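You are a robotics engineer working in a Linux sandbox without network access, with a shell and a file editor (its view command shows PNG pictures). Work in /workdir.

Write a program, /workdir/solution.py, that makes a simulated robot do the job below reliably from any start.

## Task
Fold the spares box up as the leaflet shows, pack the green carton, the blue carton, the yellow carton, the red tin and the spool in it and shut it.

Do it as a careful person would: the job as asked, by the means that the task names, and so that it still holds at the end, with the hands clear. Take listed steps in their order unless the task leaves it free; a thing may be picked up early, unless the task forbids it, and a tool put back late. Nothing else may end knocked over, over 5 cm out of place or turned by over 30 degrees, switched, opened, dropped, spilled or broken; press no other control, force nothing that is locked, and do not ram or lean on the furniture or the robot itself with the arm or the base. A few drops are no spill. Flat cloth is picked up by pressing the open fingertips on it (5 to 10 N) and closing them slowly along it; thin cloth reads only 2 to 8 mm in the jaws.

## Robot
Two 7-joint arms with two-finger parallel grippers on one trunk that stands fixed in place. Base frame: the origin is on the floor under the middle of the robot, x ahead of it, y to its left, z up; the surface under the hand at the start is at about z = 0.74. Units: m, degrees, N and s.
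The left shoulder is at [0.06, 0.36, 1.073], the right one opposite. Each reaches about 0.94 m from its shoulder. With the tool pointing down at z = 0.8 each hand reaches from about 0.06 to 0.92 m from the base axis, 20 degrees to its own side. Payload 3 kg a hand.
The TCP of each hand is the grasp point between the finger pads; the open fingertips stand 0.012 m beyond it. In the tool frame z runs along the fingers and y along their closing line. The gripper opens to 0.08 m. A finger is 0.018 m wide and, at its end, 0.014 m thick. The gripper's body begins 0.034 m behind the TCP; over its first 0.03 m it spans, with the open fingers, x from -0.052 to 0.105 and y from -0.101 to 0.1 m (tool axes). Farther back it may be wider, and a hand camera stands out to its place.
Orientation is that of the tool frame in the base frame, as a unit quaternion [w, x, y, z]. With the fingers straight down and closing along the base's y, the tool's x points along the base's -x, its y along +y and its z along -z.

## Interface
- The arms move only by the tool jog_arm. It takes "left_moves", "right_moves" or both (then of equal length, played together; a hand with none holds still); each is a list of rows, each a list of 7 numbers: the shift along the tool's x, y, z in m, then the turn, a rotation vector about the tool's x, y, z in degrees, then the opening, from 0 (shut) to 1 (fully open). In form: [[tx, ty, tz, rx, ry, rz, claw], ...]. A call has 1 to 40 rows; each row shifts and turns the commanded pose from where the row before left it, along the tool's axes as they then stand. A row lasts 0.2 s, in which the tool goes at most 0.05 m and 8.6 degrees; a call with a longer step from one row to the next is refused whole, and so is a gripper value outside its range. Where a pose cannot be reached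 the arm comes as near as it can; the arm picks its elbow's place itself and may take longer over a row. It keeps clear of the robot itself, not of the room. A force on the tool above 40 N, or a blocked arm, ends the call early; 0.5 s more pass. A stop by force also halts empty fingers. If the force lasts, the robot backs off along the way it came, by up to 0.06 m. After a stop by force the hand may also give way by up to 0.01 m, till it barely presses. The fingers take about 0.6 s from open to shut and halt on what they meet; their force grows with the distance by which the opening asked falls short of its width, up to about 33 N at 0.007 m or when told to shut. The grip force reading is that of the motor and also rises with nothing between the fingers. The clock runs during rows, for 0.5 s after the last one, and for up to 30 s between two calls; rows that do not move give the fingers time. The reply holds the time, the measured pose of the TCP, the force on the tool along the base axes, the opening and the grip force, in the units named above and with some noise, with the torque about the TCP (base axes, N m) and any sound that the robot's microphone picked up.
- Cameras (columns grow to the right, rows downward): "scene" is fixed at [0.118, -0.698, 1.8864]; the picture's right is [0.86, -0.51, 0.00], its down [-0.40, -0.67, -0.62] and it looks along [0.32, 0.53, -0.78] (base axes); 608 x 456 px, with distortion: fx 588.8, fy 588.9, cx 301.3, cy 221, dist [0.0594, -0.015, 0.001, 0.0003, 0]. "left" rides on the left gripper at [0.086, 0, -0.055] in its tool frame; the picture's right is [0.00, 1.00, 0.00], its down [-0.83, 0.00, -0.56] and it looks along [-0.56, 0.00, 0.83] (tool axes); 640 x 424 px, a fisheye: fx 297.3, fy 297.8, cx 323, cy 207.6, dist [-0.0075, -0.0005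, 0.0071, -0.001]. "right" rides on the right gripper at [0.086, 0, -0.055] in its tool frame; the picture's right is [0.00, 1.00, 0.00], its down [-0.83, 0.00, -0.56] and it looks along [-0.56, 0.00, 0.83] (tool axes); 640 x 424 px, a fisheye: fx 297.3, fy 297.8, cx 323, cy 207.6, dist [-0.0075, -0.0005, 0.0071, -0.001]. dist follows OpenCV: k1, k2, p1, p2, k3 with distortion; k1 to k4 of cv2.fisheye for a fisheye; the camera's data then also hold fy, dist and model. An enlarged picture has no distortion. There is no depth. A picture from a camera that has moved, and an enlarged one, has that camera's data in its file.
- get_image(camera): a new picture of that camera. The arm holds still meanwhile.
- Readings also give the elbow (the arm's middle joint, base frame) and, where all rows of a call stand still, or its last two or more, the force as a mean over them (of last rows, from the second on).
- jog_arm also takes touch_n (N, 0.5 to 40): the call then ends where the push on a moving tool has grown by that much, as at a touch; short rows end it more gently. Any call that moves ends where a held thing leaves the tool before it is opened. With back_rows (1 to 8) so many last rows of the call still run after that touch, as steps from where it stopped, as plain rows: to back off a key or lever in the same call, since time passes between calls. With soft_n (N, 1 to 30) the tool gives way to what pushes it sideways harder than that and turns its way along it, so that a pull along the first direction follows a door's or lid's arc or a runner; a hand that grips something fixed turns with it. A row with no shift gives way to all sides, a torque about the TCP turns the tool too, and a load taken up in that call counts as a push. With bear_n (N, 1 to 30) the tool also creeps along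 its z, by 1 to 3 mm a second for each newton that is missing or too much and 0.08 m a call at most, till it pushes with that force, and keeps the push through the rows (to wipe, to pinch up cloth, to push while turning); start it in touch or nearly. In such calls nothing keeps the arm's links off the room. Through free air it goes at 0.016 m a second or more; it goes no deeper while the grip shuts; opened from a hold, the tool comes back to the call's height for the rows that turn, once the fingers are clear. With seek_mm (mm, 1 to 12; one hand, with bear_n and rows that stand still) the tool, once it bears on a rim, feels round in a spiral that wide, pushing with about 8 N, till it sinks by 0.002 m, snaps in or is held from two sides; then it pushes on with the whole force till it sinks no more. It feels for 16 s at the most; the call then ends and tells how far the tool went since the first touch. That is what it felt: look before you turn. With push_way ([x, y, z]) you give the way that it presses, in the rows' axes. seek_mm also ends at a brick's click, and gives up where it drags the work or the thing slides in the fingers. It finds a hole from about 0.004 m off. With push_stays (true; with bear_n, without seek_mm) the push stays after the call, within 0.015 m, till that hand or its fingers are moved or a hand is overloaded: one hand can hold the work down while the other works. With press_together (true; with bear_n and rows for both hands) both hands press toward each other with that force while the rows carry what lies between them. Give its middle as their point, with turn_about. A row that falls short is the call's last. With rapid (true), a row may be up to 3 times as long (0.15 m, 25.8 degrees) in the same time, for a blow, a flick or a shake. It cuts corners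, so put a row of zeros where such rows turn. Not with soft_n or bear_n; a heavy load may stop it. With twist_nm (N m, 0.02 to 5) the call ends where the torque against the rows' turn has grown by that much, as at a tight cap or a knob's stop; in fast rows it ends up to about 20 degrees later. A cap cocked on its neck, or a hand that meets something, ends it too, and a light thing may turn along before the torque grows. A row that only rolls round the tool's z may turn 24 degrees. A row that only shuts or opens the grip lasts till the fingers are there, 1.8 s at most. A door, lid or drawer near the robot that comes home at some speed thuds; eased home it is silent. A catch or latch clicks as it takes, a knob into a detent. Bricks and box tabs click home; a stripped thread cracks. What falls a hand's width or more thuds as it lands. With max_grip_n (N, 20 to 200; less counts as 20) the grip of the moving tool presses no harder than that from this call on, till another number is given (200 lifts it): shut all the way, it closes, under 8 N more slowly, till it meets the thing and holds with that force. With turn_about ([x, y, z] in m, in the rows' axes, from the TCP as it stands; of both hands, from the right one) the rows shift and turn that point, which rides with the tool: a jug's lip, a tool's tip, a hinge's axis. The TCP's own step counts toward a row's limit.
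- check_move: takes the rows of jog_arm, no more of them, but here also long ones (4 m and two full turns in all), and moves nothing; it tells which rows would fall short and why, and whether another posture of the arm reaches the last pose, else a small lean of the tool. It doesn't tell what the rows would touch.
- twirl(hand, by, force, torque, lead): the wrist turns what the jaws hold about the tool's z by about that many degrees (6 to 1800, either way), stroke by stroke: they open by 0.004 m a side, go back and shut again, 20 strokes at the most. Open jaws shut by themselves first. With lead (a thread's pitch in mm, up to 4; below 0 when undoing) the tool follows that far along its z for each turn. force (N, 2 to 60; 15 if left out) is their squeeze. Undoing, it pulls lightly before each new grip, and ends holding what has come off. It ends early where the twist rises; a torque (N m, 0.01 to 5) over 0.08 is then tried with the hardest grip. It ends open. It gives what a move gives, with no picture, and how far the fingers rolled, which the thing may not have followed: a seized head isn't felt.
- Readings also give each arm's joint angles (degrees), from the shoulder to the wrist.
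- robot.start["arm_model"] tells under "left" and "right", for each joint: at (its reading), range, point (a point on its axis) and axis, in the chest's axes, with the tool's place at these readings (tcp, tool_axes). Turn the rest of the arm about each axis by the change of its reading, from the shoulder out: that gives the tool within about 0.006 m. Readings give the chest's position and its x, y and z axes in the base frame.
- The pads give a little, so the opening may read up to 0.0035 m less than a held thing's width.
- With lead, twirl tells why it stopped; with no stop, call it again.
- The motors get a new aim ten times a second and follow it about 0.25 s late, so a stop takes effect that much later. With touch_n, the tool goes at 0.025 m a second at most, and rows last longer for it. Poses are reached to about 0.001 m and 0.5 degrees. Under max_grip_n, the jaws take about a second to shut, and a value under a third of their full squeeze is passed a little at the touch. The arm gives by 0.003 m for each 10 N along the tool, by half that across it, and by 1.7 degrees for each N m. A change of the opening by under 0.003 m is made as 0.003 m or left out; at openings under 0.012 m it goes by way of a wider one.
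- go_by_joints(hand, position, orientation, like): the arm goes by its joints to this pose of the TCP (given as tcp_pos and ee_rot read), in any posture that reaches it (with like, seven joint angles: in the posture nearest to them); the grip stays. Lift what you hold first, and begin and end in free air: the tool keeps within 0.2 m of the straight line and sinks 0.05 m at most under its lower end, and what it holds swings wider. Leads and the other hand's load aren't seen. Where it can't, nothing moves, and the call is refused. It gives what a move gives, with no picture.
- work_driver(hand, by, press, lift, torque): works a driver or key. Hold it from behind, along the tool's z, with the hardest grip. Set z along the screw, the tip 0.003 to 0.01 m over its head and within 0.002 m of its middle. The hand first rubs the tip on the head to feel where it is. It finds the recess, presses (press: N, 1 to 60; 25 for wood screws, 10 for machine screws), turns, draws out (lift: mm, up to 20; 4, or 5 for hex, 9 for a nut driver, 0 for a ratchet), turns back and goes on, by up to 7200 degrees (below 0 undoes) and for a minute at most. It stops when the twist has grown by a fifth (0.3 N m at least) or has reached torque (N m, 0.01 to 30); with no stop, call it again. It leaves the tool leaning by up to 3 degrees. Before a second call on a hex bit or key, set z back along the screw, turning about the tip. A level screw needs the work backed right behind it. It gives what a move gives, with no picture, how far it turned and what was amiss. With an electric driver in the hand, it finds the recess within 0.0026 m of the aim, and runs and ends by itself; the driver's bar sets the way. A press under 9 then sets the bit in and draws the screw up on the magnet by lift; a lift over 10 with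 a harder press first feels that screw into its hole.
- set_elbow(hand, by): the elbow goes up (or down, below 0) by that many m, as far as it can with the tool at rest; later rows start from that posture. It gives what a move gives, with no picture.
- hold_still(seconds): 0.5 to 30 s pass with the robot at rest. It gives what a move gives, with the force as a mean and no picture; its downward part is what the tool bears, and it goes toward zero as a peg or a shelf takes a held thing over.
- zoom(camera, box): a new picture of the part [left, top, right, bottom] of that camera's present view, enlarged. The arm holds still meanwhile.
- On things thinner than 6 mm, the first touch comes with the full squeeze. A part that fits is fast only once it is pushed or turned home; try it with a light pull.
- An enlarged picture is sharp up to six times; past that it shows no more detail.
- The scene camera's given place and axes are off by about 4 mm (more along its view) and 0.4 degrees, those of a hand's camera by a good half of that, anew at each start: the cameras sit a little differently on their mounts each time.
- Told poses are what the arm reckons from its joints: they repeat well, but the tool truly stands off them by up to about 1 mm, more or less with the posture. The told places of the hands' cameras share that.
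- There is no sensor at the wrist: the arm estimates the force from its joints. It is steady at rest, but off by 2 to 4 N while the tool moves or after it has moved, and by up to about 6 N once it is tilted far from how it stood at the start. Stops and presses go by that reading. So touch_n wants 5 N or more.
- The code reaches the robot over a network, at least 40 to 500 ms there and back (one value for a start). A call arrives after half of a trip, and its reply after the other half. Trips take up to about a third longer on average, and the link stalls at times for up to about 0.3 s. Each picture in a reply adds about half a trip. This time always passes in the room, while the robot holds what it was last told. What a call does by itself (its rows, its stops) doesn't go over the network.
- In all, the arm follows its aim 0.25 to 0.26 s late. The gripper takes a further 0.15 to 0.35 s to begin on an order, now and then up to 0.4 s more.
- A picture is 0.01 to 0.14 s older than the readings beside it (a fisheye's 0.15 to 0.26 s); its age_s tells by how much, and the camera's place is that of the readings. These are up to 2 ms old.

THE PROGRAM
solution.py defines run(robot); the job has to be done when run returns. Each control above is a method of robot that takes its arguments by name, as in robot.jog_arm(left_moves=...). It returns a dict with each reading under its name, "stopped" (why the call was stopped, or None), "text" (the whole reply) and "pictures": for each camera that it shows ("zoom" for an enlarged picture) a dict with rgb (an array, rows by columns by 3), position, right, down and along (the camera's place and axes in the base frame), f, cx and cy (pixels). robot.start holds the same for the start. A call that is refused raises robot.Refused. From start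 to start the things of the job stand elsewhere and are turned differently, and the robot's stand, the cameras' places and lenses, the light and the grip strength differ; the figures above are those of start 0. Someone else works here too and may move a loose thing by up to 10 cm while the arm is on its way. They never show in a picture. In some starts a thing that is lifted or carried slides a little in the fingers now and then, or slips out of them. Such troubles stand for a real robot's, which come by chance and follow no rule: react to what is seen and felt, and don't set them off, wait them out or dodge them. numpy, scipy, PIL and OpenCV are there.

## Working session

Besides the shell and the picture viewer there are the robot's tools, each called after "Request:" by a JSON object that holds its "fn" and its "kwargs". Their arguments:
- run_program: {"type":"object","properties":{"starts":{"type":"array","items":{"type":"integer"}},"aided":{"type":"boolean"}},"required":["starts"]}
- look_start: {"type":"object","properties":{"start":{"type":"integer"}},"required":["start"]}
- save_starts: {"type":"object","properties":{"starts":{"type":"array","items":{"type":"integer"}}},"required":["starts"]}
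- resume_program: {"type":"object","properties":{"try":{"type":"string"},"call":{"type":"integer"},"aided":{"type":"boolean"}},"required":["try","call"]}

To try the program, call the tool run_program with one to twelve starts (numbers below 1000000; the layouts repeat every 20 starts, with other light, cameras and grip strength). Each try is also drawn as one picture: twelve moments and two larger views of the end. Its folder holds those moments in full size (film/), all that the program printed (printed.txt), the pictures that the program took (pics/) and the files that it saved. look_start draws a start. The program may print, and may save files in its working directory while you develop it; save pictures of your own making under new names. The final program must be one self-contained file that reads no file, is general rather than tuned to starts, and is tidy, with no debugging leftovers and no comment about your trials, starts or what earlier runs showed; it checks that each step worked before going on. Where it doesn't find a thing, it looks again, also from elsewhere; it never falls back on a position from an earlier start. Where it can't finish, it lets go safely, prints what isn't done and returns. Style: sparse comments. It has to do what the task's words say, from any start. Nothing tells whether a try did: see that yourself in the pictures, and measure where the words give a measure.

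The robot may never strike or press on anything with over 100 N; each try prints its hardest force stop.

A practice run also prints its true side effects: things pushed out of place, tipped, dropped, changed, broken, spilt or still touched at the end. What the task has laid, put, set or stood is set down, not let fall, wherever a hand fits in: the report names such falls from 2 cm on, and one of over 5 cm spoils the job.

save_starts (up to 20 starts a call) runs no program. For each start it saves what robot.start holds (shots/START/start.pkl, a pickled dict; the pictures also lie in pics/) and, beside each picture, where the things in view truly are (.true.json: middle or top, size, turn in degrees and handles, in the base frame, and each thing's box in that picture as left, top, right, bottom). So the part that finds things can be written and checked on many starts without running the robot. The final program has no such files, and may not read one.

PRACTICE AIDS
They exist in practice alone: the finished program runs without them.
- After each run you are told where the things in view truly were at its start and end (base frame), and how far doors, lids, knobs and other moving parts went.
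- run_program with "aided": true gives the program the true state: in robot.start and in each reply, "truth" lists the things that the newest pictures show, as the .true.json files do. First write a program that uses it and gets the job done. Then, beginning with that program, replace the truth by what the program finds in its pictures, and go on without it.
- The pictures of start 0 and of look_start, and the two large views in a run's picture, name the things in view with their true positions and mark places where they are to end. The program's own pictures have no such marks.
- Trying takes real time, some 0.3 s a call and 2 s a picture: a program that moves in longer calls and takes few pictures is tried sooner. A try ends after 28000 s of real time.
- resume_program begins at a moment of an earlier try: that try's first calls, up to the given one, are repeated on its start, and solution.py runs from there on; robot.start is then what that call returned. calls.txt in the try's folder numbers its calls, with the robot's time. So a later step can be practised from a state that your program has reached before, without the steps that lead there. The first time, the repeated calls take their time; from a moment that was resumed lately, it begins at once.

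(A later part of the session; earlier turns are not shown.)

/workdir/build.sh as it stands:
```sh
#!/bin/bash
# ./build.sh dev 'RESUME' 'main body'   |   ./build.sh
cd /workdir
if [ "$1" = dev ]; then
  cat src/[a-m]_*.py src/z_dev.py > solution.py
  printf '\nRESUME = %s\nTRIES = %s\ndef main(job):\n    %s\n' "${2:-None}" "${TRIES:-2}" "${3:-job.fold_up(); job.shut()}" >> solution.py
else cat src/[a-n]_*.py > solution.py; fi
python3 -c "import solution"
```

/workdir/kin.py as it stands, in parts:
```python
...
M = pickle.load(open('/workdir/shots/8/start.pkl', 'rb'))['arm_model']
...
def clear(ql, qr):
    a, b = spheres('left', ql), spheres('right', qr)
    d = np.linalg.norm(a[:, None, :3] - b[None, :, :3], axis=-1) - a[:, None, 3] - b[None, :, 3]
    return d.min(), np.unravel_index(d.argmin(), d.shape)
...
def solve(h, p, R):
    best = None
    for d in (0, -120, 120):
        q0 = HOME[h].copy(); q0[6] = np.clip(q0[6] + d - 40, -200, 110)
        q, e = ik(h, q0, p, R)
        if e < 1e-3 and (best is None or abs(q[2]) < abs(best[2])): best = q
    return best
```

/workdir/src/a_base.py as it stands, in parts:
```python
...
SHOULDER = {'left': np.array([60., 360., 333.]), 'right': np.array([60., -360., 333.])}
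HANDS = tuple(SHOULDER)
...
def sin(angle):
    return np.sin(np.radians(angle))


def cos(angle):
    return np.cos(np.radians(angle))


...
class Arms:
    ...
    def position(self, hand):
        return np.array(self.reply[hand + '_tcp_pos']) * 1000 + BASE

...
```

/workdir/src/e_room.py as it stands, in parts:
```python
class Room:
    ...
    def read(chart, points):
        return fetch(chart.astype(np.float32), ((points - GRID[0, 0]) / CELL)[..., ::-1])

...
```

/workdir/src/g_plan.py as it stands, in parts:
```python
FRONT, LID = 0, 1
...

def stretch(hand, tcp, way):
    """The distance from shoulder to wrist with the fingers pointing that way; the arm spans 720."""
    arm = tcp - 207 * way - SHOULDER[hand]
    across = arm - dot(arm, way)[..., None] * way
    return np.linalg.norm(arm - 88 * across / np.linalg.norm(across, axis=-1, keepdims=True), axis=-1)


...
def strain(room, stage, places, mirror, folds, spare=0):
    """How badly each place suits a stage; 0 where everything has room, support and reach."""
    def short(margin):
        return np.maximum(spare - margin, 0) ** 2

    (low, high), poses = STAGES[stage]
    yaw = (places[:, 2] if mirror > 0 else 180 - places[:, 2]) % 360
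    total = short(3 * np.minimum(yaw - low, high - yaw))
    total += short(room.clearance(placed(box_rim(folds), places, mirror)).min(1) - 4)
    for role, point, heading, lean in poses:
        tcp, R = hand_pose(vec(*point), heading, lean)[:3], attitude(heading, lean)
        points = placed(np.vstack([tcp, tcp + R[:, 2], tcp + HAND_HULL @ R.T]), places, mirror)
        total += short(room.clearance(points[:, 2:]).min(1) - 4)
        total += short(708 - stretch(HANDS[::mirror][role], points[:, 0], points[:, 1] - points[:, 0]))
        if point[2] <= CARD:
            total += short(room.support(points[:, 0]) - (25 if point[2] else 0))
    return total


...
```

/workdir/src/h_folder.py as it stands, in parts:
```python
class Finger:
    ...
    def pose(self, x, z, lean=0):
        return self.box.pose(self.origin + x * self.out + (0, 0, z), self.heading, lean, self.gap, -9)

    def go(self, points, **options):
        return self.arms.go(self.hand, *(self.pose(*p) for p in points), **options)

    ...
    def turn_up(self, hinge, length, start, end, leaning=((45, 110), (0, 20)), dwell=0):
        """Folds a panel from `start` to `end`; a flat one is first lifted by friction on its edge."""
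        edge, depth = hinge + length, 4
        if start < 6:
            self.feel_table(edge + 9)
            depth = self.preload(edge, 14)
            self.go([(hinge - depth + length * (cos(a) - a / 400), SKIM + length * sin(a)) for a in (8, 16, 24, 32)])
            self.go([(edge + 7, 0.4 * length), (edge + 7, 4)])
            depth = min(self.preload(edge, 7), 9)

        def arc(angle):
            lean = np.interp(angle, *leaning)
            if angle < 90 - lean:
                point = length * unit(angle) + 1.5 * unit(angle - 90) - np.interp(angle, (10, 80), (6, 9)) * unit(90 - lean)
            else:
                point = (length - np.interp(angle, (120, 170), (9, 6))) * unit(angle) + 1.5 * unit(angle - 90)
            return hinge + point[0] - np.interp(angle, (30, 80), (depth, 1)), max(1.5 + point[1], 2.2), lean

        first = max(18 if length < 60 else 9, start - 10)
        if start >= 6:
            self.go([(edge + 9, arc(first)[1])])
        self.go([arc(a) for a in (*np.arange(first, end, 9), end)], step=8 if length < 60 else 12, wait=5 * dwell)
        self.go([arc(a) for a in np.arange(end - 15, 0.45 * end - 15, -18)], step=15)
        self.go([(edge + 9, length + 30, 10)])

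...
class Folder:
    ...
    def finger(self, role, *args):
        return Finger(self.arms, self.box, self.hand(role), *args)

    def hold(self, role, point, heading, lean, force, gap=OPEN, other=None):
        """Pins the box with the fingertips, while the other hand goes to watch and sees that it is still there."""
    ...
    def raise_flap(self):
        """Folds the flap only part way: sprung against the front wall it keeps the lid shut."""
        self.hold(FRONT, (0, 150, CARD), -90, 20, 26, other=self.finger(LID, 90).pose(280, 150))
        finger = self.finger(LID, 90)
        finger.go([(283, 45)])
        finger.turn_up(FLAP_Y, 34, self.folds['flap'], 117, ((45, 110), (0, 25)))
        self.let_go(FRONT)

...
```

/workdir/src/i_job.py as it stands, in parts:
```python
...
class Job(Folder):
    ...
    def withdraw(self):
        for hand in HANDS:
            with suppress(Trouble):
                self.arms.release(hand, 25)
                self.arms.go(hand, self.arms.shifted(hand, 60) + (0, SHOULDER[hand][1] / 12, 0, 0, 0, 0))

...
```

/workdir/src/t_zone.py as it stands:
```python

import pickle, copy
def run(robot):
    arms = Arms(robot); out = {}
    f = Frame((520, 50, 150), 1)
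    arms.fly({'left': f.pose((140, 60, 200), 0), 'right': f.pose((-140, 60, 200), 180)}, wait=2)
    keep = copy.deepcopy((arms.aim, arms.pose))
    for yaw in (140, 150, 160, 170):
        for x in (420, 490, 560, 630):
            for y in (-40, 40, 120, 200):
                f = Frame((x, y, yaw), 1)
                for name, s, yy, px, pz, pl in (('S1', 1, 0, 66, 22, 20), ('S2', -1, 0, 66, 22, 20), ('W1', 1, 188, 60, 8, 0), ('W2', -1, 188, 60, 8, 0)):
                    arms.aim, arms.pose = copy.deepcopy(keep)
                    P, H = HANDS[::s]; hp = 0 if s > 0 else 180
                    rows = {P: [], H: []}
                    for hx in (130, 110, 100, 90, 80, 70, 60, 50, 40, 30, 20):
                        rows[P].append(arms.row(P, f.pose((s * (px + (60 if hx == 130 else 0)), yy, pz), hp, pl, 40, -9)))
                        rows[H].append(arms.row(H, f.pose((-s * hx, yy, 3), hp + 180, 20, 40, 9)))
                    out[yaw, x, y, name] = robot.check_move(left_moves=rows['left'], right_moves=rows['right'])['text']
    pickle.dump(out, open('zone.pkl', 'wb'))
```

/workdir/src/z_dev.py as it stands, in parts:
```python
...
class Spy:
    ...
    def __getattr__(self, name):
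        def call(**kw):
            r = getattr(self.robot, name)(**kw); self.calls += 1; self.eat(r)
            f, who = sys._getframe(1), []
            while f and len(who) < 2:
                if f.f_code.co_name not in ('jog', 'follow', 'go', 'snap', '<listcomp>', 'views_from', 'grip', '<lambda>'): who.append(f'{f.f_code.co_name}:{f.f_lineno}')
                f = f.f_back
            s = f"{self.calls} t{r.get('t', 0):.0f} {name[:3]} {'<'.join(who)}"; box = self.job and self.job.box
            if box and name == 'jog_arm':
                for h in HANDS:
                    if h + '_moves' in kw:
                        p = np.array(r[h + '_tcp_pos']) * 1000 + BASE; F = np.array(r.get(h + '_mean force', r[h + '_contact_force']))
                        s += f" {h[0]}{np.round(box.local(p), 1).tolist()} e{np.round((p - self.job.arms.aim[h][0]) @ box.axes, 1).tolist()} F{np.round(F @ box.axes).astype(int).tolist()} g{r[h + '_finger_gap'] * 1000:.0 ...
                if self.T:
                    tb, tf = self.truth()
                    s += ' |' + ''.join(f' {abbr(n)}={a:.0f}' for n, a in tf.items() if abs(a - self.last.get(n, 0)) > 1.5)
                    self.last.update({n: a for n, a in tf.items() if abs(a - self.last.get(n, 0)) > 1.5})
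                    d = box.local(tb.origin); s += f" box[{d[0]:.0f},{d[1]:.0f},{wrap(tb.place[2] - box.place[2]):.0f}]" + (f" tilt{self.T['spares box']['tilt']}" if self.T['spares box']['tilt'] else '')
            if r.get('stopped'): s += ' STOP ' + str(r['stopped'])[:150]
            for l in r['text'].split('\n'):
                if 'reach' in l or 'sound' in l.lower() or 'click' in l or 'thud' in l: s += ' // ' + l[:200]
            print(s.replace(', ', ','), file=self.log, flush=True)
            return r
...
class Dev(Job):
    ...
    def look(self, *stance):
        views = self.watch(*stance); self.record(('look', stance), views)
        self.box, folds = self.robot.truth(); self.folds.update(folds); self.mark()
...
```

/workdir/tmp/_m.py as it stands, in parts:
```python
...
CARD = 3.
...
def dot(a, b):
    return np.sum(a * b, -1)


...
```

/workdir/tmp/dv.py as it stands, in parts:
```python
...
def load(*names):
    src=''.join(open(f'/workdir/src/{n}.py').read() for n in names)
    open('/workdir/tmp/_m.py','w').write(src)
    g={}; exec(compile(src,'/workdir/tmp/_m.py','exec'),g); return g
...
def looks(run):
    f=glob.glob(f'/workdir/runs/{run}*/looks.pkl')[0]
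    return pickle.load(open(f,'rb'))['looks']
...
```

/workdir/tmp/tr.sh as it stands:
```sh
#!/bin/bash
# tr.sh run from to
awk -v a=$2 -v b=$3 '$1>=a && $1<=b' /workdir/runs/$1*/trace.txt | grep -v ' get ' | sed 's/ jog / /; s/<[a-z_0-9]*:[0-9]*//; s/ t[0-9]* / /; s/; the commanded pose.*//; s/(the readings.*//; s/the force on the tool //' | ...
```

Request:
{"fn": "run_program", "kwargs": {"starts": [42,45], "aided": true}}

```text
start 42: the program ran to its end; ended at 124 s after 63 calls; force stops 0; side effects: none; picture: runs/063_start42/film.png
truly, at the start (base frame, m): spares box middle [0.486, 0.154, 0.741], turned 174.0 degrees; green carton middle [0.359, 0.45, 0.757], turned 86.0 degrees; spares box inside top [0.486, 0.152, 0.743], turned 174.0 degrees; blue carton middle [0.439, 0.445, 0.757], turned 86.0 degrees; yellow carton middle [0.514, 0.44, 0.756], turned 86.0 degrees; red tin middle [0.413, -0.313, 0.755], turned 170.0 degrees; spool middle [0.431, -0.214, 0.756], turned 170.0 degrees; spares box left lid wing middle [0.57, -0.035, 0.741], turned to 0.0 degrees (shut 90.0, open 0.0); spares box left back ear middle [0.589, 0.053, 0.741], turned to 0.0 degrees (shut 90.0, open 0.0); spares box lid middle [0.468, -0.022, 0.741], turned to -0.0 degrees (shut 90.0, open 0.0); spares box back wall middle [0.477, 0.064, 0.741], turned to -0.0 degrees (shut 90.0, open 0.0); spares box lid flap middle [0.46, -0.102, 0.741], turned to 0.0 degrees (shut 90.0, open 0.0); grey spares tray middle [0.434, 0.445, 0.747], turned 86.0 degrees; spares box left side middle [0.599, 0.142, 0.741], turned to 0.0 degrees (shut 90.0, open 0.0); spares box right lid wing middle [0.365, -0.014, 0.741], turned to 0.0 degrees (shut 90.0, open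 0.0); spares box inner wall middle [0.5, 0.293, 0.741], turned to -0.0 degrees (shut 90.0, open 0.0)
truly, at the end (base frame, m): spares box middle [0.442, 0.157, 0.741], turned 146.0 degrees; green carton middle [0.359, 0.45, 0.757], turned 86.0 degrees; spares box inside top [0.441, 0.155, 0.743], turned 146.0 degrees; blue carton middle [0.439, 0.445, 0.757], turned 86.0 degrees; yellow carton middle [0.514, 0.44, 0.756], turned 86.0 degrees; red tin middle [0.413, -0.313, 0.755], turned 170.0 degrees; spool middle [0.431, -0.214, 0.756], turned 170.0 degrees; spares box right side middle [0.363, 0.209, 0.763], turned to 83.2 degrees (shut 90.0, open 0.0); spares box right front ear middle [0.41, 0.289, 0.762], turned to -11.2 degrees (shut 90.0, open 0.0); spares box right back ear middle [0.31, 0.137, 0.762], turned to -11.3 degrees (shut 90.0, open 0.0); spares box front wall middle [0.492, 0.232, 0.742], turned to 0.1 degrees (shut 90.0, open 0.0); spares box back wall middle [0.391, 0.081, 0.741], turned to 0.0 degrees (shut 90.0, open 0.0); spares box wall top middle [0.506, 0.253, 0.742], turned to -0.3 degrees (shut 90.0, open 0.0); spares box right lid wing middle [0.257, 0.065, 0.742], turned to 0.2 degrees (shut 90.0, open 0.0); spares box inner wall middle [0.519, 0.273, 0.742], turned to 0.3 degrees (shut 90.0, open 0.0); grey spares tray middle [0.434, 0.445, 0.747], turned 86.0 degrees
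truly, parts that move: spares box left lid wing turns from 90 (shut) to 0 (open) degrees: 0 at the start, 0 to 0.1 on the way, 0.1 at the end; spares box left back ear turns from 90 (shut) to 0 (open) degrees: 0 at the start, 0 to 0.2 on the way, 0.2 at the end; spares box lid turns from 90 (shut) to 0 (open) degrees: -0 at the start, -0 to -0 on the way, -0 at the end; spares box back wall turns from 90 (shut) to 0 (open) degrees: -0 at the start, -0 to 0.2 on the way, 0 at the end; spares box lid flap turns from 90 (shut) to 0 (open) degrees: 0 at the start, 0 to 0.2 on the way, 0.2 at the end; spares box left side turns from 90 (shut) to 0 (open) degrees: 0 at the start, 0 to 0.1 on the way, 0.1 at the end; spares box right lid wing turns from 90 (shut) to 0 (open) degrees: 0 at the start, 0 to 0.2 on the way, 0.2 at the end; spares box inner wall turns from 90 (shut) to 0 (open) degrees: -0 at the start, -0 to 0.5 on the way, 0.3 at the end
9 slide [486.0, 152.0, 174.0] [440.0, 156.0, 149.0] [440.0, 157.0, 146.0]
22 raise the near side -> ns=83 nfe=-11 nbe=-11
raise the near side: a pose was out of reach
raise the near side: a pose was out of reach
GAVE UP could not raise the near side

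start 45: the program ran to its end; ended at 638 s after 382 calls; force stops 1, the hardest at 40 N; side effects: none; picture: runs/063_start45/film.png
truly, at the start (base frame, m): spares box middle [0.562, 0.105, 0.741], turned -176.0 degrees; green carton middle [0.45, 0.51, 0.757], turned 46.0 degrees; spares box inside top [0.562, 0.104, 0.743], turned -176.0 degrees; blue carton middle [0.508, 0.455, 0.757], turned 46.0 degrees; yellow carton middle [0.563, 0.403, 0.756], turned 46.0 degrees; red tin middle [0.621, -0.268, 0.755], turned -67.0 degrees; spool middle [0.529, -0.307, 0.756], turned -67.0 degrees; grey spares tray middle [0.505, 0.458, 0.747], turned 46.0 degrees; spares box right back ear middle [0.457, 0.007, 0.741], turned to 0.0 degrees (shut 90.0, open 0.0); spares box right lid wing middle [0.473, -0.081, 0.741], turned to 0.0 degrees (shut 90.0, open 0.0); spares box right side middle [0.449, 0.097, 0.741], turned to 0.0 degrees (shut 90.0, open 0.0); spares box inner wall middle [0.551, 0.245, 0.741], turned to -0.0 degrees (shut 90.0, open 0.0); spares box lid middle [0.576, -0.07, 0.741], turned to -0.0 degrees (shut 90.0, open 0.0); spares box back wall middle [0.569, 0.015, 0.741], turned to -0.0 degrees (shut 90.0, open 0.0); spares box wall top middle [0.553, 0.221, 0.741], turned to -0.0 degrees (shut 90.0, open 0.0); spares box lid flap middle [0.582, -0.151, 0.741], turned to 0.0 degrees (shut 90.0, open 0.0)
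truly, at the end (base frame, m): spares box middle [0.558, 0.111, 0.742], turned 152.0 degrees; green carton middle [0.45, 0.51, 0.757], turned 46.0 degrees; spares box inside top [0.557, 0.11, 0.743], turned 152.0 degrees; blue carton middle [0.508, 0.455, 0.757], turned 46.0 degrees; yellow carton middle [0.563, 0.403, 0.756], turned 46.0 degrees; red tin middle [0.621, -0.268, 0.755], turned -67.0 degrees; spool middle [0.529, -0.307, 0.756], turned -67.0 degrees; spares box wall top middle [0.589, 0.17, 0.785], turned to 89.3 degrees (shut 90.0, open 0.0); spares box inner wall middle [0.587, 0.166, 0.763], turned to 89.8 degrees (shut 90.0, open 0.0); spares box front wall middle [0.591, 0.172, 0.763], turned to 89.3 degrees (shut 90.0, open 0.0); spares box left side middle [0.639, 0.068, 0.763], turned to 89.0 degrees (shut 90.0, open 0.0); spares box right side middle [0.477, 0.155, 0.763], turned to 89.1 degrees (shut 90.0, open 0.0); spares box lid flap middle [0.436, -0.115, 0.742], turned to 0.3 degrees (shut 90.0, open 0.0); spares box left back ear middle [0.585, 0.019, 0.763], turned to 83.0 degrees (shut 90.0, open 0.0); spares box right back ear middle [0.466, 0.082, 0.763], turned to 81.5 degrees (shut 90.0, open 0.0); spares box lid middle [0.475, -0.044, 0.742], turned to 0.1 degrees (shut 90.0, open 0.0)
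truly, parts that move: spares box right back ear turns from 90 (shut) to 0 (open) degrees: 0 at the start, -31.1 to 157 on the way, 81.5 at the end; spares box right lid wing turns from 90 (shut) to 0 (open) degrees: 0 at the start, 0 to 166.8 on the way, 86.6 at the end; spares box right side turns from 90 (shut) to 0 (open) degrees: 0 at the start, 0 to 147.4 on the way, 89.1 at the end; spares box inner wall turns from 90 (shut) to 0 (open) degrees: -0 at the start, -0 to 108.9 on the way, 89.8 at the end; spares box lid turns from 90 (shut) to 0 (open) degrees: -0 at the start, -0 to 0.2 on the way, 0.1 at the end; spares box back wall turns from 90 (shut) to 0 (open) degrees: -0 at the start, -0.4 to 0.2 on the way, -0.1 at the end; spares box wall top turns from 90 (shut) to 0 (open) degrees: -0 at the start, -0.4 to 98.1 on the way, 89.3 at the end; spares box lid flap turns from 90 (shut) to 0 (open) degrees: 0 at the start, 0 to 0.3 on the way, 0.3 at the end
9 slide [561.0, 106.0, 185.0] [509.0, 103.0, 158.0] [512.0, 100.0, 156.0]
22 raise the near side -> ns=84 nfe=-13 nbe=-13
55 raise the far side -> fs=82 ffe=-8 fbe=-8
89 turn in the near front ear -> nfe=83
112 turn in the far front ear -> ffe=83
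135 turn in the near back ear -> nbe=82
158 turn in the far back ear -> fbe=84
182 raise the front wall -> fro=33 top=12 inn=8
214 roll the front wall -> fro=90 top=77 inn=102 ns=88 nfe=90 fs=88 ffe=90
243 seat the front wall -> top=90 inn=89
251 slide [515.0, 101.0, 156.0] [558.0, 112.0, 152.0] [557.0, 111.0, 152.0]
264 raise the far wing -> fw=60
297 crease the far wing -> fw=86
314 raise the near wing -> nw=59
347 crease the near wing -> nw=87
fold the flap: a pose was out of reach
fold the flap: a pose was out of reach
GAVE UP could not fold the flap
```

```bash
cd /workdir && tmp/tr.sh 063_start42 50 64 330; echo; tmp/tr.sh 063_start45 360 382 330; grep -n "reach" runs/063_start42/trace.txt | head -3 | cut -c1-600
```

```text
50 release:170 r[-45.6,1.7,22.7] e[-0.3,1.9,-14.6] F[1,0,0] g80 | box[-1,0,0]
51 let_go:817 r[-45.4,1.9,77.5] e[0.2,0.3,-0.2] F[-1,0,-1] g80 | box[-1,0,0]
52 fly:147 l[151.4,-0.6,104.3] e[26.4,-10.6,-107.7] F[-3,-1,0] g80 r[-45.7,1.7,111.3] e[79.3,-8.3,-100.7] F[1,-1,0] g80 | box[-1,0,0] // left hand out of reach,approached as far as the arm can: row 1 (row 1: joint 4 at its end (1 is at the shoulder); short by 0.01 m and 0.0 degrees)
53 release:170 l[151.0,-2.3,105.6] e[-0.5,-1.6,-23.7] F[0,0,-1] g80 | box[-1,0,0] // left hand out of reach,approached as far as the arm can: row 2 (row 2: joint 4 at its end (1 is at the shoulder); short by 0.006 m and 0.0 degrees)
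54 release:170 l[150.2,-2.7,108.4] e[-0.8,-0.4,-9.2] F[0,0,-1] g80 | box[-1,0,0] // left hand out of reach,approached as far as the arm can: row 2 (row 2: joint 4 at its end (1 is at the shoulder); short by 0.005 m and 0.0 degrees)
55 release:170 l[149.3,-3.2,111.6] e[-0.9,-0.5,-8.8] F[-1,0,0] g80 | box[-1,0,0] // left hand out of reach,approached as far as the arm can: row 2 (row 2: joint 4 at its end (1 is at the shoulder); short by 0.005 m and 0.0 degrees)
56 release:170 r[-45.4,1.7,136.7] e[0.2,0.1,-0.1] F[1,0,-1] g80 | box[-1,0,0]
57 withdraw:1084 r[-61.9,26.3,196.6] e[0.3,-0.3,-0.1] F[1,0,0] g80 | box[-1,0,0]
58 fly:147 l[148.0,-3.6,115.8] e[23.0,-13.6,-96.2] F[-2,0,1] g80 r[-62.6,26.8,201.6] e[62.4,16.8,-10.4] F[1,0,0] g80 | box[-1,0,0] // left hand out of reach,approached as far as the arm can: row 1 (row 1: joint 4 at its end (1 is at the shoulder); short by 0.03 m and 0.0 degrees)
59 release:170 l[146.2,-4.7,121.3] e[-1.7,-1.2,-19.5] F[-1,0,1] g80 | box[-1,0,0] // left hand out of reach,approached as far as the arm can: row 3 (row 3: joint 4 at its end (1 is at the shoulder); short by 0.005 m and 0.0 degrees)
60 release:170 l[144.9,-5.6,132.6] e[-1.3,-0.9,-0.7] F[0,0,0] g80 | box[-1,0,0]
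61 withdraw:1084 l[145.0,-5.6,132.5] e[-16.7,24.9,-60.1] F[0,0,0] g80 | box[-1,0,0] // left hand out of reach,approached as far as the arm can: row 1 (row 1: joint 4 at its end (1 is at the shoulder); short by 0.034 m and 0.0 degrees)
62 release:170 r[-62.5,26.3,227.1] e[-0.1,-0.2,0.4] F[-1,1,-1] g80 | box[-1,0,0]
63 withdraw:1084 r[-79.4,51.3,287.4] e[-0.1,0.1,0.3] F[1,0,-2] g80 | box[-1,0,0]

362 fly:147 l[0.9,-4.9,211.9] e[0.9,0.1,-0.1] F[1,0,1] g80 r[-0.7,245.5,211.9] e[-0.7,0.5,-0.1] F[0,-1,2] g80 | box[0,0,0]
365 fly:147 l[-0.5,154.0,92.4] e[-0.5,-0.3,0.0] F[0,0,0] g80 r[-0.7,289.1,162.8] e[-0.7,0.1,-0.2] F[1,1,2] g80 | box[0,0,0]
366 hold:806 l[-0.2,153.9,44.9] e[-0.2,-0.4,23.5] F[-2,-1,1] g80 | box[0,0,0] // left hand out of reach,approached as far as the arm can: row 2 (row 2: the arm would meet the other arm; short by 0.024 m and 0.0 degrees)
367 release:170 l[-0.2,153.8,69.8] e[-0.0,-0.1,-0.1] F[0,-2,-1] g80 | box[0,0,0]
368 withdraw:1084 l[14.4,127.9,129.8] e[0.6,0.6,0.0] F[0,-1,-1] g80 | box[0,0,0]
369 release:170 r[-0.5,289.2,188.2] e[0.4,-0.0,0.3] F[1,0,0] g80 | box[0,0,0]
370 withdraw:1084 r[-15.3,315.3,248.6] e[-0.7,-0.4,0.4] F[0,-1,0] g80 | box[0,0,0]
371 fly:147 l[0.7,-5.5,212.5] e[0.7,-0.5,0.5] F[0,0,1] g80 r[0.2,244.6,212.3] e[0.2,-0.4,0.3] F[-1,-1,0] g80 | box[0,0,0]
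374 fly:147 l[0.4,153.7,93.1] e[0.4,-0.7,0.7] F[0,-1,0] g80 r[0.5,288.7,163.2] e[0.5,-0.3,0.2] F[1,-1,1] g80 | box[0,0,0]
375 hold:806 l[0.3,153.6,45.3] e[0.3,-0.7,23.9] F[-1,-1,1] g80 | box[0,0,0] // left hand out of reach,approached as far as the arm can: row 2 (row 2: the arm would meet the other arm; short by 0.024 m and 0.0 degrees)
376 release:170 l[0.6,153.5,70.0] e[0.3,-0.1,-0.3] F[-1,-2,-1] g80 | box[0,0,0]
377 withdraw:1084 l[14.8,126.8,129.4] e[0.1,-0.3,-0.6] F[0,-3,0] g80 | box[0,0,0]
378 release:170 r[-0.1,288.5,188.3] e[-0.4,-0.5,0.2] F[-1,-1,-2] g80 | box[0,0,0]
379 withdraw:1084 r[-13.7,315.9,248.2] e[0.4,0.9,-0.1] F[0,1,0] g80 | box[0,0,0]
380 fly:147 l[-1.0,-5.5,211.6] e[-1.0,-0.5,-0.4] F[0,1,2] g80 r[0.3,245.2,212.0] e[0.3,0.2,0.0] F[-1,-2,0] g80 | box[0,0,0]
52:52 t109 jog fly:147<watch:1042 l[151.4,-0.6,104.3] e[26.4,-10.6,-107.7] F[-3,-1,0] g80 r[-45.7,1.7,111.3] e[79.3,-8.3,-100.7] F[1,-1,0] g80 | box[-1,0,0] // left hand out of reach,approached as far as the arm can: row 1 (row 1: joint 4 at its end (1 is at the shoulder); short by 0.01 m and 0.0 degrees)
53:53 t110 jog release:170<withdraw:1083 l[151.0,-2.3,105.6] e[-0.5,-1.6,-23.7] F[0,0,-1] g80 | box[-1,0,0] // left hand out of reach,approached as far as the arm can: row 2 (row 2: joint 4 at its end (1 is at the shoulder); short by 0.006 m and 0.0 degrees)
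54:54 t111 jog release:170<withdraw:1083 l[150.2,-2.7,108.4] e[-0.8,-0.4,-9.2] F[0,0,-1] g80 | box[-1,0,0] // left hand out of reach,approached as far as the arm can: row 2 (row 2: joint 4 at its end (1 is at the shoulder); short by 0.005 m and 0.0 degrees)
```

```bash
cd /workdir && cat kin.py | head -120; python3 -c "
import pickle
s=pickle.load(open('shots/0/start.pkl','rb'))
for j in s['arm_model']['left']['joints'] if 'joints' in s['arm_model']['left'] else s['arm_model']['left']: print(j)
" | cut -c1-200; grep -n "check_move" old/*.py src/t_zone.py | head
```

```text
from lib1 import *
M = pickle.load(open('/workdir/shots/8/start.pkl', 'rb'))['arm_model']
CH = V(0, 0, 1.073)
def fk(h, q):
    m = M[h]; R = np.eye(3); t = np.zeros(3); pts = []; axs = []
    for i in range(7):
        a = np.array(m['axis'][i]); a /= np.linalg.norm(a); p = np.array(m['point'][i])
        pts.append(R @ p + t + CH); axs.append(R @ a)
        r = cv2.Rodrigues(a * np.radians(q[i] - m['at'][i]))[0]
        t = R @ (p - r @ p) + t; R = R @ r
    return R @ np.array(m['tcp']) + t + CH, R @ np.array(m['tool_axes']).T, np.array(pts), np.array(axs)
def ik(h, q, p, R, it=60):
    q = np.array(q, float); rg = np.array(M[h]['range'])
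    for _ in range(it):
        P, Q, pts, axs = fk(h, q)
        e = np.r_[p - P, 0.3 * cv2.Rodrigues(R @ Q.T)[0].ravel()]
        if np.linalg.norm(e) < 2e-4: break
        J = np.vstack([np.cross(axs, P - pts).T, 0.3 * axs.T])
        dq = J.T @ np.linalg.solve(J @ J.T + 1e-4 * np.eye(6), e)
        dq *= min(1, 0.15 / np.abs(dq).max())
        q = np.clip(q + np.degrees(dq), rg[:, 0], rg[:, 1])
    return q, np.linalg.norm(e)
def spheres(h, q):
    P, R, pts, axs = fk(h, q)
    out = []
    def cap(a, b, r, n=5):
        for s in np.linspace(0, 1, n): out.append([*(a + s * (b - a)), r])
    T = lambda x, y, z: P + R @ V(x, y, z) / 1000
    cap(T(0, -80, -55), T(0, 80, -55), 0.023, 9); cap(T(0, -75, -88), T(0, 75, -88), 0.025, 9)
    cap(T(-40, 0, -55), T(-40, 0, -70), 0.018, 2); cap(T(93, 0, -65), T(30, 0, -92), 0.018, 4)
    cap(T(0, 0, -145), T(0, 0, -250), 0.046); cap(T(0, 0, 0), T(0, 0, -20), 0.02, 2)
    cap(T(-30, 30, -135), T(-52, 52, -135), 0.025, 2); cap(T(30, 30, -135), T(52, 52, -135), 0.0, 2)
    w = pts[5]; a6 = axs[5]; a5 = (w - pts[3]); a5 = axs[4] * np.sign(axs[4] @ a5)
    sg = SG[h]
    cap(w - 0.02 * sg * a6, w + 0.07 * sg * a6, 0.052, 4); cap(w, T(0, 0, -207), 0.05, 3)
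    cap(w + 0.085 * sg * a6 - 0.05 * a5, w + 0.06 * sg * a6 - 0.2 * a5, 0.03); cap(w - 0.2 * a5, w - 0.36 * a5, 0.06)
    cap(pts[3] - 0.06 * axs[3], pts[3] + 0.06 * axs[3], 0.06, 3); cap(pts[2], pts[0], 0.06, 6)
    return np.array(out)
SG = {'left': 1, 'right': 1}
def clear(ql, qr):
    a, b = spheres('left', ql), spheres('right', qr)
    d = np.linalg.norm(a[:, None, :3] - b[None, :, :3], axis=-1) - a[:, None, 3] - b[None, :, 3]
    return d.min(), np.unravel_index(d.argmin(), d.shape)
HOME = {h: np.array(M[h]['at']) for h in M}
if __name__ == '__main__':
    ql = [12.6, 46.5, 16.1, 99.4, -1.8, 45.4, -134.0]; qr = [28.6, 29.6, 11.0, 129.5, -14.6, 22.1, 32.0]
    for sl in (1, -1):
        for sr in (1, -1):
            SG.update(left=sl, right=sr); print(sl, sr, clear(ql, qr))
    for h, q in (('left', ql), ('right', qr), ('left', [20.3, 6.9, 30.9, 139.6, -6.3, 34.6, 76.2]), ('right', [1.2, 47.0, 29.3, 110.2, 9.4, 26.0, -96.3])):
        P, R, pts, axs = fk(h, q); print(P.round(4), ik(h, HOME[h], P, R)[0].round(1), q, axs[5].round(2))
def tool(yaw, cam, ld=0, lean=0):
    return Rz(yaw + ld) @ Ry(lean) @ Rz(cam - ld + 180) @ DOWN
def solve(h, p, R):
    best = None
    for d in (0, -120, 120):
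        q0 = HOME[h].copy(); q0[6] = np.clip(q0[6] + d - 40, -200, 110)
        q, e = ik(h, q0, p, R)
        if e < 1e-3 and (best is None or abs(q[2]) < abs(best[2])): best = q
    return best
at
range
point
axis
slides
tcp
tool_axes
src/t_zone.py:19:                    out[yaw, x, y, name] = robot.check_move(left_moves=rows['left'], right_moves=rows['right'])['text']
```

```bash
cd /workdir && cat > tmp/k1.py <<'E'
import sys; sys.path.insert(0,'/workdir'); sys.path.insert(0,'/workdir/tmp')
from kin import *
import dv
g=dv.load('a_base','b_model','c_view','d_fit','e_room','f_things','g_plan')
print(M['left']['range'])
Frame=g['Frame']; att=g['attitude']
def PR(pose): return (pose[:3]+(0,0,740))/1000, att(*pose[3:5])
box=Frame((440,157,146),1)
for pt,lean in (((151,-0.6,92),10),((146,-4.7,110),10),((145,-5.6,120),8),((125,0,200),0),((152,0,0),0)):
    p=box.pose(pt,0,lean); R=att(*p[3:5]); q=solve('left',*PR(p))
    print(pt,g['stretch']('left',p[:3],R[:,2]),None if q is None else q.round(0), np.linalg.norm((p[:3]-207*R[:,2]-g['SHOULDER']['left'])[:2]))
# inner boundary for vertical tool
for z in (12,60,126,212,270):
    for d in np.arange(330,150,-4.):
        p=np.r_[60+d*np.cos(-0.45),360+d*np.sin(-0.45),z,150,0,80]
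        q=solve('left',*PR(p))
        if q is None or q[3]>M['left']['range'][3][1]-0.3: print(z,d,q); break
box=Frame((558,111,152),1)
for yh,ln,yw,zw,lw in ((154,20,289,150,0),(154,20,300,150,0),(154,20,289,150,10),(154,20,289,110,10),(154,28,289,150,0),(154,20,289,60,0),(154,20,283,0,0),(154,20,240,30,25)):
    ql=solve('left',*PR(box.pose((0,yh+6,33),-90,ln))); qr=solve('right',*PR(box.pose((0,yw,zw),90,lw)))
    print(yh,ln,yw,zw,lw,clear(ql,qr))
E
python3 tmp/k1.py
```

```text
[[-164.0, 164.0], [-99.0, 99.0], [-164.0, 164.0], [6.0, 174.0], [-164.0, 164.0], [-33.0, 179.0], [-209.0, 119.0]]
(151, -0.6, 92) 162.06698036947 None 243.67491390560016
(146, -4.7, 110) 164.17069232126548 None 249.3628634570625
(145, -5.6, 120) 170.94333798023808 None 257.9246137079129
(125, 0, 200) 235.04925685422361 [ 33. -33.  -8. 170.  -7.  43.  -3.] 306.75135004777184
(152, 0, 0) 223.3452197561207 [ 26.  17.  -2. 172.  -4.  -9.  -6.] 280.0601134746875
12 266.0 None
60 290.0 [ 29.988278     2.46535311  -3.49915892 173.99610379   2.21482746
   3.54432405  -5.71574515]
126 302.0 [ 31.29002367 -15.44410025  -7.16010035 173.70426066  -5.14674102
  21.7027185   -0.82829746]
212 282.0 [ 32.24122171 -39.85281579  -8.37932794 173.9731733   -7.47434676
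  45.82214328   1.01312073]
270 242.0 [ 15.20466655 -59.87697063  11.96016618 174.          11.34972243
  65.68971466 -13.45179416]
154 20 289 150 0 (np.float64(0.04947342341854299), (np.int64(35), np.int64(32)))
154 20 300 150 0 (np.float64(0.05952824956384103), (np.int64(35), np.int64(32)))
154 20 289 150 10 (np.float64(0.07590276695228398), (np.int64(35), np.int64(32)))
154 20 289 110 10 (np.float64(0.06742941276245121), (np.int64(35), np.int64(32)))
154 28 289 150 0 (np.float64(0.05833919581108204), (np.int64(35), np.int64(32)))
154 20 289 60 0 (np.float64(0.04032933021927124), (np.int64(18), np.int64(18)))
154 20 283 0 0 (np.float64(0.037706634817955414), (np.int64(18), np.int64(19)))
154 20 240 30 25 (np.float64(0.02139981156660727), (np.int64(18), np.int64(18)))
```

```bash
cd /workdir && python3 - <<'E'
p='src/h_folder.py'; s=open(p).read()
s=s.replace("other=self.finger(LID, 90).pose(280, 150))","other=self.finger(LID, 90).pose(280, 140, 12))")
s=s.replace("self.go([(edge + 9, length + 30, 10)])","self.go([(edge + 9, length + 30, 5)])")
open(p,'w').write(s)
p='src/g_plan.py'; s=open(p).read()
s=s.replace('''def stretch(hand, tcp, way):
    """The distance from shoulder to wrist with the fingers pointing that way; the arm spans 720."""
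    arm = tcp - 207 * way - SHOULDER[hand]
    across = arm - dot(arm, way)[..., None] * way
    return np.linalg.norm(arm - 88 * across / np.linalg.norm(across, axis=-1, keepdims=True), axis=-1)
''','''def slack(hand, tcp, way):
    """How far the wrist is from both ends of its reach with the fingers pointing that way."""
    arm = tcp - 207 * way - SHOULDER[hand]
    across = arm - dot(arm, way)[..., None] * way
    stretch = np.linalg.norm(arm - 88 * across / np.linalg.norm(across, axis=-1, keepdims=True), axis=-1)
    return np.minimum(708 - stretch, np.linalg.norm(arm[..., :2], axis=-1) - 292)
''')
s=s.replace("short(708 - stretch(HANDS[::mirror][role], points[:, 0], points[:, 1] - points[:, 0]))","short(slack(HANDS[::mirror][role], points[:, 0], points[:, 1] - points[:, 0]))")
open(p,'w').write(s)
import pickle
print(sorted(pickle.load(open('runs/063_start45/looks.pkl','rb'))['states'])[-8:])
E
```

```text
[311, 314, 344, 347, 361, 364, 373, 382]
```

```bash
cd /workdir && ./build.sh dev '("063_start45",361)' 'job.make_room("lid"); job.step("fold the flap", (-90, 120), lambda: job.folds["flap"] > 42, job.raise_flap); job.step("raise the lid", (-90, 90, 240), lambda: job.folds["back"] > 20, job.raise_lid); job.shut()'
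```

```text
(no output)
```

Request:
{"fn": "resume_program", "kwargs": {"try": "063_start45", "call": 361, "aided": true}}

```text
start 45: the program ran to its end; ended at 651 s after 31 calls; force stops 1, the hardest at 40 N; side effects: none; picture: runs/064_start45/film.png
truly, at the start (base frame, m): spares box middle [0.562, 0.105, 0.741], turned -176.0 degrees; green carton middle [0.45, 0.51, 0.757], turned 46.0 degrees; spares box inside top [0.562, 0.104, 0.743], turned -176.0 degrees; blue carton middle [0.508, 0.455, 0.757], turned 46.0 degrees; yellow carton middle [0.563, 0.403, 0.756], turned 46.0 degrees; red tin middle [0.621, -0.268, 0.755], turned -67.0 degrees; spool middle [0.529, -0.307, 0.756], turned -67.0 degrees; grey spares tray middle [0.505, 0.458, 0.747], turned 46.0 degrees; spares box right back ear middle [0.457, 0.007, 0.741], turned to 0.0 degrees (shut 90.0, open 0.0); spares box right lid wing middle [0.473, -0.081, 0.741], turned to 0.0 degrees (shut 90.0, open 0.0); spares box right side middle [0.449, 0.097, 0.741], turned to 0.0 degrees (shut 90.0, open 0.0); spares box inner wall middle [0.551, 0.245, 0.741], turned to -0.0 degrees (shut 90.0, open 0.0); spares box lid middle [0.576, -0.07, 0.741], turned to -0.0 degrees (shut 90.0, open 0.0); spares box back wall middle [0.569, 0.015, 0.741], turned to -0.0 degrees (shut 90.0, open 0.0); spares box wall top middle [0.553, 0.221, 0.741], turned to -0.0 degrees (shut 90.0, open 0.0); spares box lid flap middle [0.582, -0.151, 0.741], turned to 0.0 degrees (shut 90.0, open 0.0)
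truly, at the end (base frame, m): spares box middle [0.558, 0.112, 0.742], turned 152.0 degrees; green carton middle [0.45, 0.51, 0.757], turned 46.0 degrees; spares box inside top [0.557, 0.11, 0.743], turned 152.0 degrees; blue carton middle [0.508, 0.455, 0.757], turned 46.0 degrees; yellow carton middle [0.563, 0.403, 0.756], turned 46.0 degrees; red tin middle [0.621, -0.268, 0.755], turned -67.0 degrees; spool middle [0.529, -0.307, 0.756], turned -67.0 degrees; spares box wall top middle [0.589, 0.17, 0.785], turned to 89.3 degrees (shut 90.0, open 0.0); spares box inner wall middle [0.587, 0.167, 0.763], turned to 89.8 degrees (shut 90.0, open 0.0); spares box front wall middle [0.591, 0.173, 0.763], turned to 89.3 degrees (shut 90.0, open 0.0); spares box left side middle [0.639, 0.068, 0.763], turned to 89.0 degrees (shut 90.0, open 0.0); spares box right side middle [0.477, 0.155, 0.763], turned to 89.0 degrees (shut 90.0, open 0.0); spares box lid flap middle [0.436, -0.115, 0.742], turned to 0.3 degrees (shut 90.0, open 0.0); spares box left back ear middle [0.585, 0.019, 0.763], turned to 83.0 degrees (shut 90.0, open 0.0); spares box right back ear middle [0.466, 0.083, 0.763], turned to 81.5 degrees (shut 90.0, open 0.0); spares box lid middle [0.475, -0.044, 0.742], turned to 0.0 degrees (shut 90.0, open 0.0)
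truly, parts that move: spares box right back ear turns from 90 (shut) to 0 (open) degrees: 0 at the start, -31.1 to 157 on the way, 81.5 at the end; spares box right lid wing turns from 90 (shut) to 0 (open) degrees: 0 at the start, 0 to 166.8 on the way, 86.6 at the end; spares box right side turns from 90 (shut) to 0 (open) degrees: 0 at the start, 0 to 147.4 on the way, 89 at the end; spares box inner wall turns from 90 (shut) to 0 (open) degrees: -0 at the start, -0 to 108.9 on the way, 89.8 at the end; spares box lid turns from 90 (shut) to 0 (open) degrees: -0 at the start, -0 to 0.2 on the way, 0 at the end; spares box back wall turns from 90 (shut) to 0 (open) degrees: -0 at the start, -0.4 to 0.2 on the way, -0 at the end; spares box wall top turns from 90 (shut) to 0 (open) degrees: -0 at the start, -0.4 to 98.1 on the way, 89.3 at the end; spares box lid flap turns from 90 (shut) to 0 (open) degrees: 0 at the start, 0 to 0.3 on the way, 0.3 at the end
fold the flap: a pose was out of reach
fold the flap: a pose was out of reach
GAVE UP could not fold the flap
```

```bash
cd /workdir && tmp/tr.sh 064_start45 361 378 330; tmp/tr.sh 053 370 392 200 | head -24
```

```text
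362 fly:147 l[0.7,-4.8,211.9] e[0.7,0.2,-0.1] F[1,0,1] g80 r[-0.8,245.4,211.7] e[-0.8,0.4,-0.3] F[0,-1,2] g80 | fro=89 top=89 inn=90 ns=89 nfe=90 nbe=82 nw=87 fs=89 ffe=90 fbe=83 fw=86 box[0,0,0]
365 fly:147 l[0.2,153.9,91.9] e[0.2,-0.5,-0.5] F[0,0,0] g80 r[-0.6,290.8,151.7] e[-0.6,-0.5,0.8] F[0,1,2] g80 | box[0,0,0]
366 hold:807 l[-0.2,153.5,21.0] e[-0.2,-0.9,-0.4] F[-1,-1,0] g80 | box[0,0,0]
367 hold:809 l[-0.5,153.8,17.8] e[-0.5,-0.6,1.4] F[2,-1,5] g80 | box[0,0,0]
368 press:162 l[-0.5,153.7,17.3] e[-0.5,-0.6,0.9] F[9,-1,24] g80 | box[0,0,0]
369 confirm:1166 r[-0.1,291.5,151.3] e[-0.1,0.2,0.4] F[0,-1,1] g80 | box[0,0,0]
371 raise_flap:961 r[-0.6,291.7,64.6] e[-0.6,-0.3,6.6] F[0,0,2] g80 | box[0,0,0] // right hand out of reach,approached as far as the arm can: row 3 (row 3: the arm would meet the other arm; short by 0.006 m and 1.0 degrees)
372 release:170 l[-0.1,154.1,31.9] e[0.5,0.4,-10.5] F[0,-1,1] g80 | box[0,0,0]
373 withdraw:1085 l[14.5,127.8,92.1] e[0.5,0.1,0.2] F[0,-1,0] g80 | box[0,0,0]
374 release:170 r[-0.7,292.5,89.7] e[-0.1,0.8,0.1] F[0,-1,-1] g80 | box[0,0,0]
375 withdraw:1085 r[-14.9,319.0,149.5] e[-0.1,0.0,-0.2] F[0,0,0] g80 | box[0,0,0]
376 fly:147 l[-0.0,-5.3,212.6] e[-0.0,-0.3,0.6] F[-1,0,2] g80 r[-0.4,245.2,212.3] e[-0.4,0.2,0.3] F[0,0,0] g80 | box[0,0,0]
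370 fly:144 l[-1.4,-17.0,89.3] e[-1.4,-2.0,-0.7] F[0,1,0] g80 r[0.9,200.6,89.3] e[0.9,0.6,-0.7] F[0,1,0] g80 | box[0,0,0]
371 lead:813 l[-0.7,-16.9,18.1] e[-0.7,-1.9,-0.9] F[-2,1,-1] g80 r[0.8,200.5,18.9] e[0.8,0.5,-0.1] F[1,-1,1] g80 | box[0,0,0]
372 lead:813 l[-1.5,-17.1,16.0] e[-1.5,-2.1,5.0] F[2,-2,10] g80 r[1.3,200.4,15.2] e[1.3,0.4,4.2] F[1,2,11] g80 | box[-1,-0,0]
373 lead:813 l[10.8,-15.4,15.8] e[-2.9,-1.9,4.8] F[-3,3,8] g80 r[23.0,201.2,15.3] e[-1.9,-0.1,4.3] F[-5,2,10] g79 | box[8,1,-2]
374 lead:813 l[13.1,-15.6,20.0] e[-0.6,-2.2,-1.0] F[-1,3,-1] g80 r[25.9,201.8,20.9] e[0.9,0.5,-0.1] F[-1,-1,0] g80 | box[10,2,-2]
375 lead:813 l[13.2,-15.3,89.2] e[-0.5,-1.8,-0.8] F[-2,1,-1] g80 r[25.4,201.8,89.8] e[0.5,0.6,-0.2] F[1,0,-1] g80 | box[10,2,-2]
376 fly:144 l[-0.8,-116.4,211.4] e[-0.8,-1.4,-0.6] F[-1,2,-1] g80 r[0.8,136.4,212.3] e[0.8,1.4,0.3] F[1,1,-1] g80 | box[-4,0,1]
379 fly:144 l[-1.2,-6.9,211.2] e[-1.2,-1.9,-0.8] F[-1,0,-1] g80 r[0.6,246.0,211.9] e[0.6,1.0,-0.1] F[1,0,-1] g80 | box[0,0,0]
382 fly:144 l[-1.3,153.1,91.6] e[-1.3,-1.2,-0.8] F[-3,1,0] g80 r[0.6,290.3,162.3] e[0.6,1.3,-0.7] F[1,1,1] g80 | box[0,0,0]
383 hold:790 l[-0.8,152.8,20.0] e[-0.8,-1.6,-1.4] F[-2,2,-1] g80 | box[0,0,0]
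384 hold:792 l[-1.5,153.0,17.9] e[-1.5,-1.3,1.5] F[0,2,4] g80 | box[-1,-0,0]
385 press:158 l[-1.5,153.0,17.5] e[-1.5,-1.3,1.1] F[7,-2,23] g80 | box[-1,-0,0]
386 confirm:1129 r[1.4,290.4,163.1] e[1.4,1.4,0.1] F[2,1,1] g80 | box[-1,-0,0]
388 raise_flap:931 r[1.7,292.6,58.1] e[1.7,0.6,0.1] F[1,-1,-1] g80 | box[0,0,0]
389 feel_table:714 r[0.8,292.5,17.7] e[0.8,0.5,0.2] F[1,0,1] g80 | box[0,0,0]
390 feel_table:715 r[1.2,292.9,12.4] e[1.2,0.9,4.4] F[2,0,1] g80 | box[0,0,0] STOP stopped in row 8 (right hand): changed by as much as was asked
391 preload:724 r[-0.0,286.7,14.8] e[-0.0,-0.3,0.2] F[-1,1,-1] g80 | box[0,0,0]
392 preload:727 r[-0.4,283.4,13.9] e[-0.4,4.4,-0.7] F[1,14,2] g80 | box[0,0,0]
```

```bash
cd /workdir && head -c 1500 runs/064_start45/calls.txt | head -5; tail -n 22 runs/064_start45/calls.txt | cut -c1-260 | head -4; ls runs/064_start45 runs/064_start45/film
```

```text
1 2.8 s jog_arm
2 2.9 s get_image
3 3.0 s get_image
4 5.4 s jog_arm
5 5.5 s get_image
371 620.3 s jog_arm
372 622.6 s jog_arm
373 623.6 s jog_arm
374 626.0 s jog_arm
runs/064_start45:
calls.txt
film
film.png
looks.pkl
pics
printed.txt
solution.py
trace.txt

runs/064_start45/film:
00_0s.png
01_36s.png
02_60s.png
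03_100s.png
04_129s.png
05_166s.png
06_210s.png
07_262s.png
08_324s.png
09_445s.png
10_551s.png
11_651s.png
```

View /workdir/runs/064_start45/film.png

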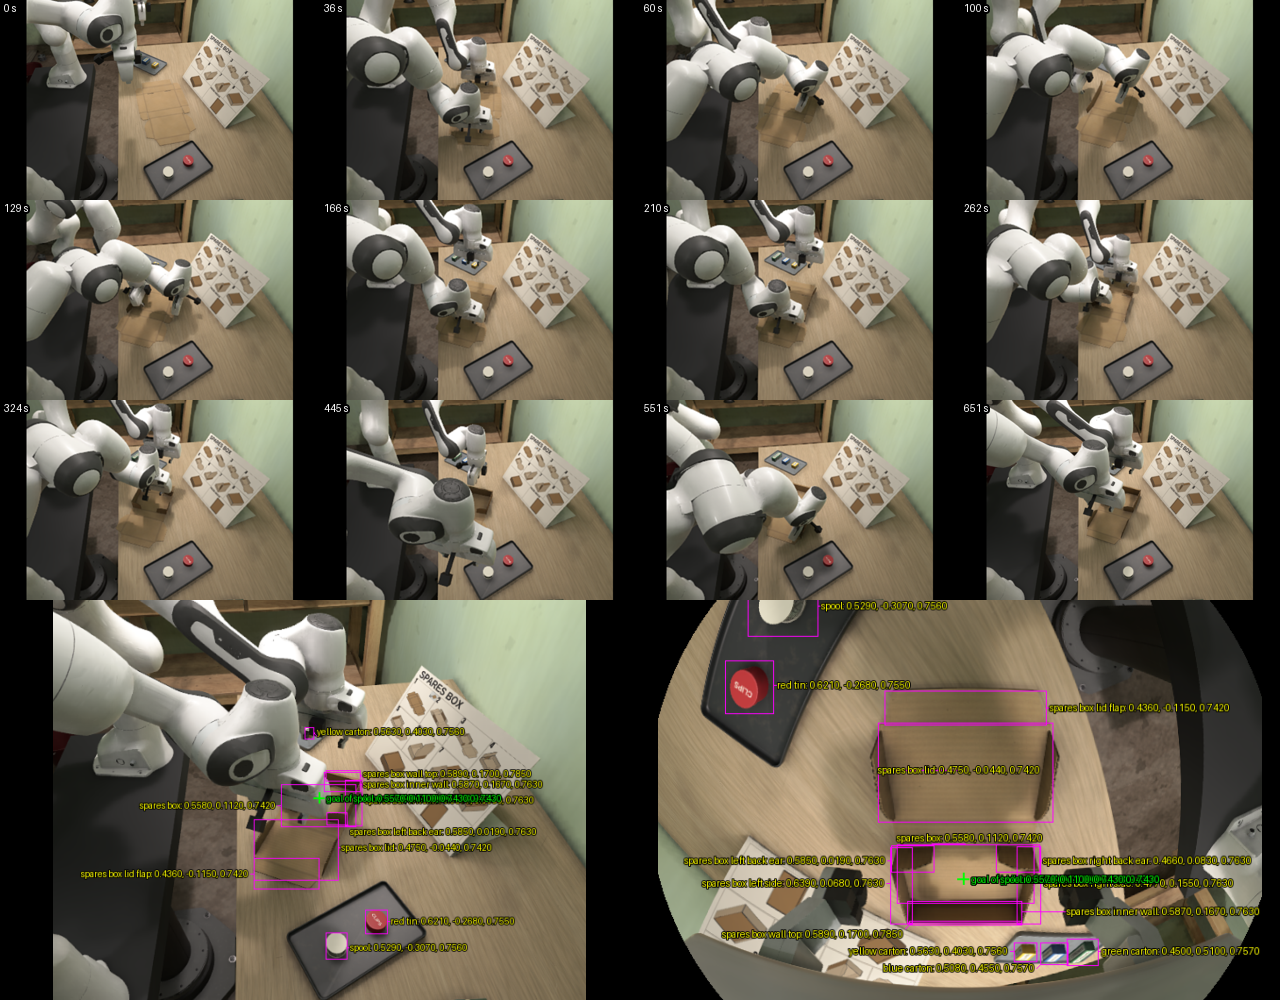

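```bash
cd /workdir && python3 - <<'E'
p='src/z_dev.py'; s=open(p).read()
s=s.replace("""            print(s.replace(', ', ','), file=self.log, flush=True)""","""            if 'reach' in s or name == 'get_image' and kw['camera'] == 'left': s += ' Q' + str([[round(a) for a in r[h + '_joint angles']] for h in HANDS])
            print(s.replace(', ', ','), file=self.log, flush=True)""")
open(p,'w').write(s)
E
cat > tmp/main_probe.txt <<'E'
job.look(-90, 120); a = job.arms
    for ln, y in ((20, 150), (26, 150), (26, 140)):
        try:
            job.hold(FRONT, (0, y, CARD), -90, ln, 26, other=job.finger(LID, 90).pose(280, 140, 12))
            f = job.finger(LID, 90); f.go([(283, 45)]); f.go([(283, 8)]); f.go([(283, 60)]); f.go([(240, 60, 25)]);  f.go([(232, 30, 25)]); print('ok', ln, y)
        except Trouble as t: print(ln, y, t, a.position('right').round(), [[round(q) for q in a.reply[h + '_joint angles']] for h in HANDS])
        job.withdraw()
E
./build.sh dev '("063_start45",361)' "$(cat tmp/main_probe.txt)"
```

```text
(no output)
```

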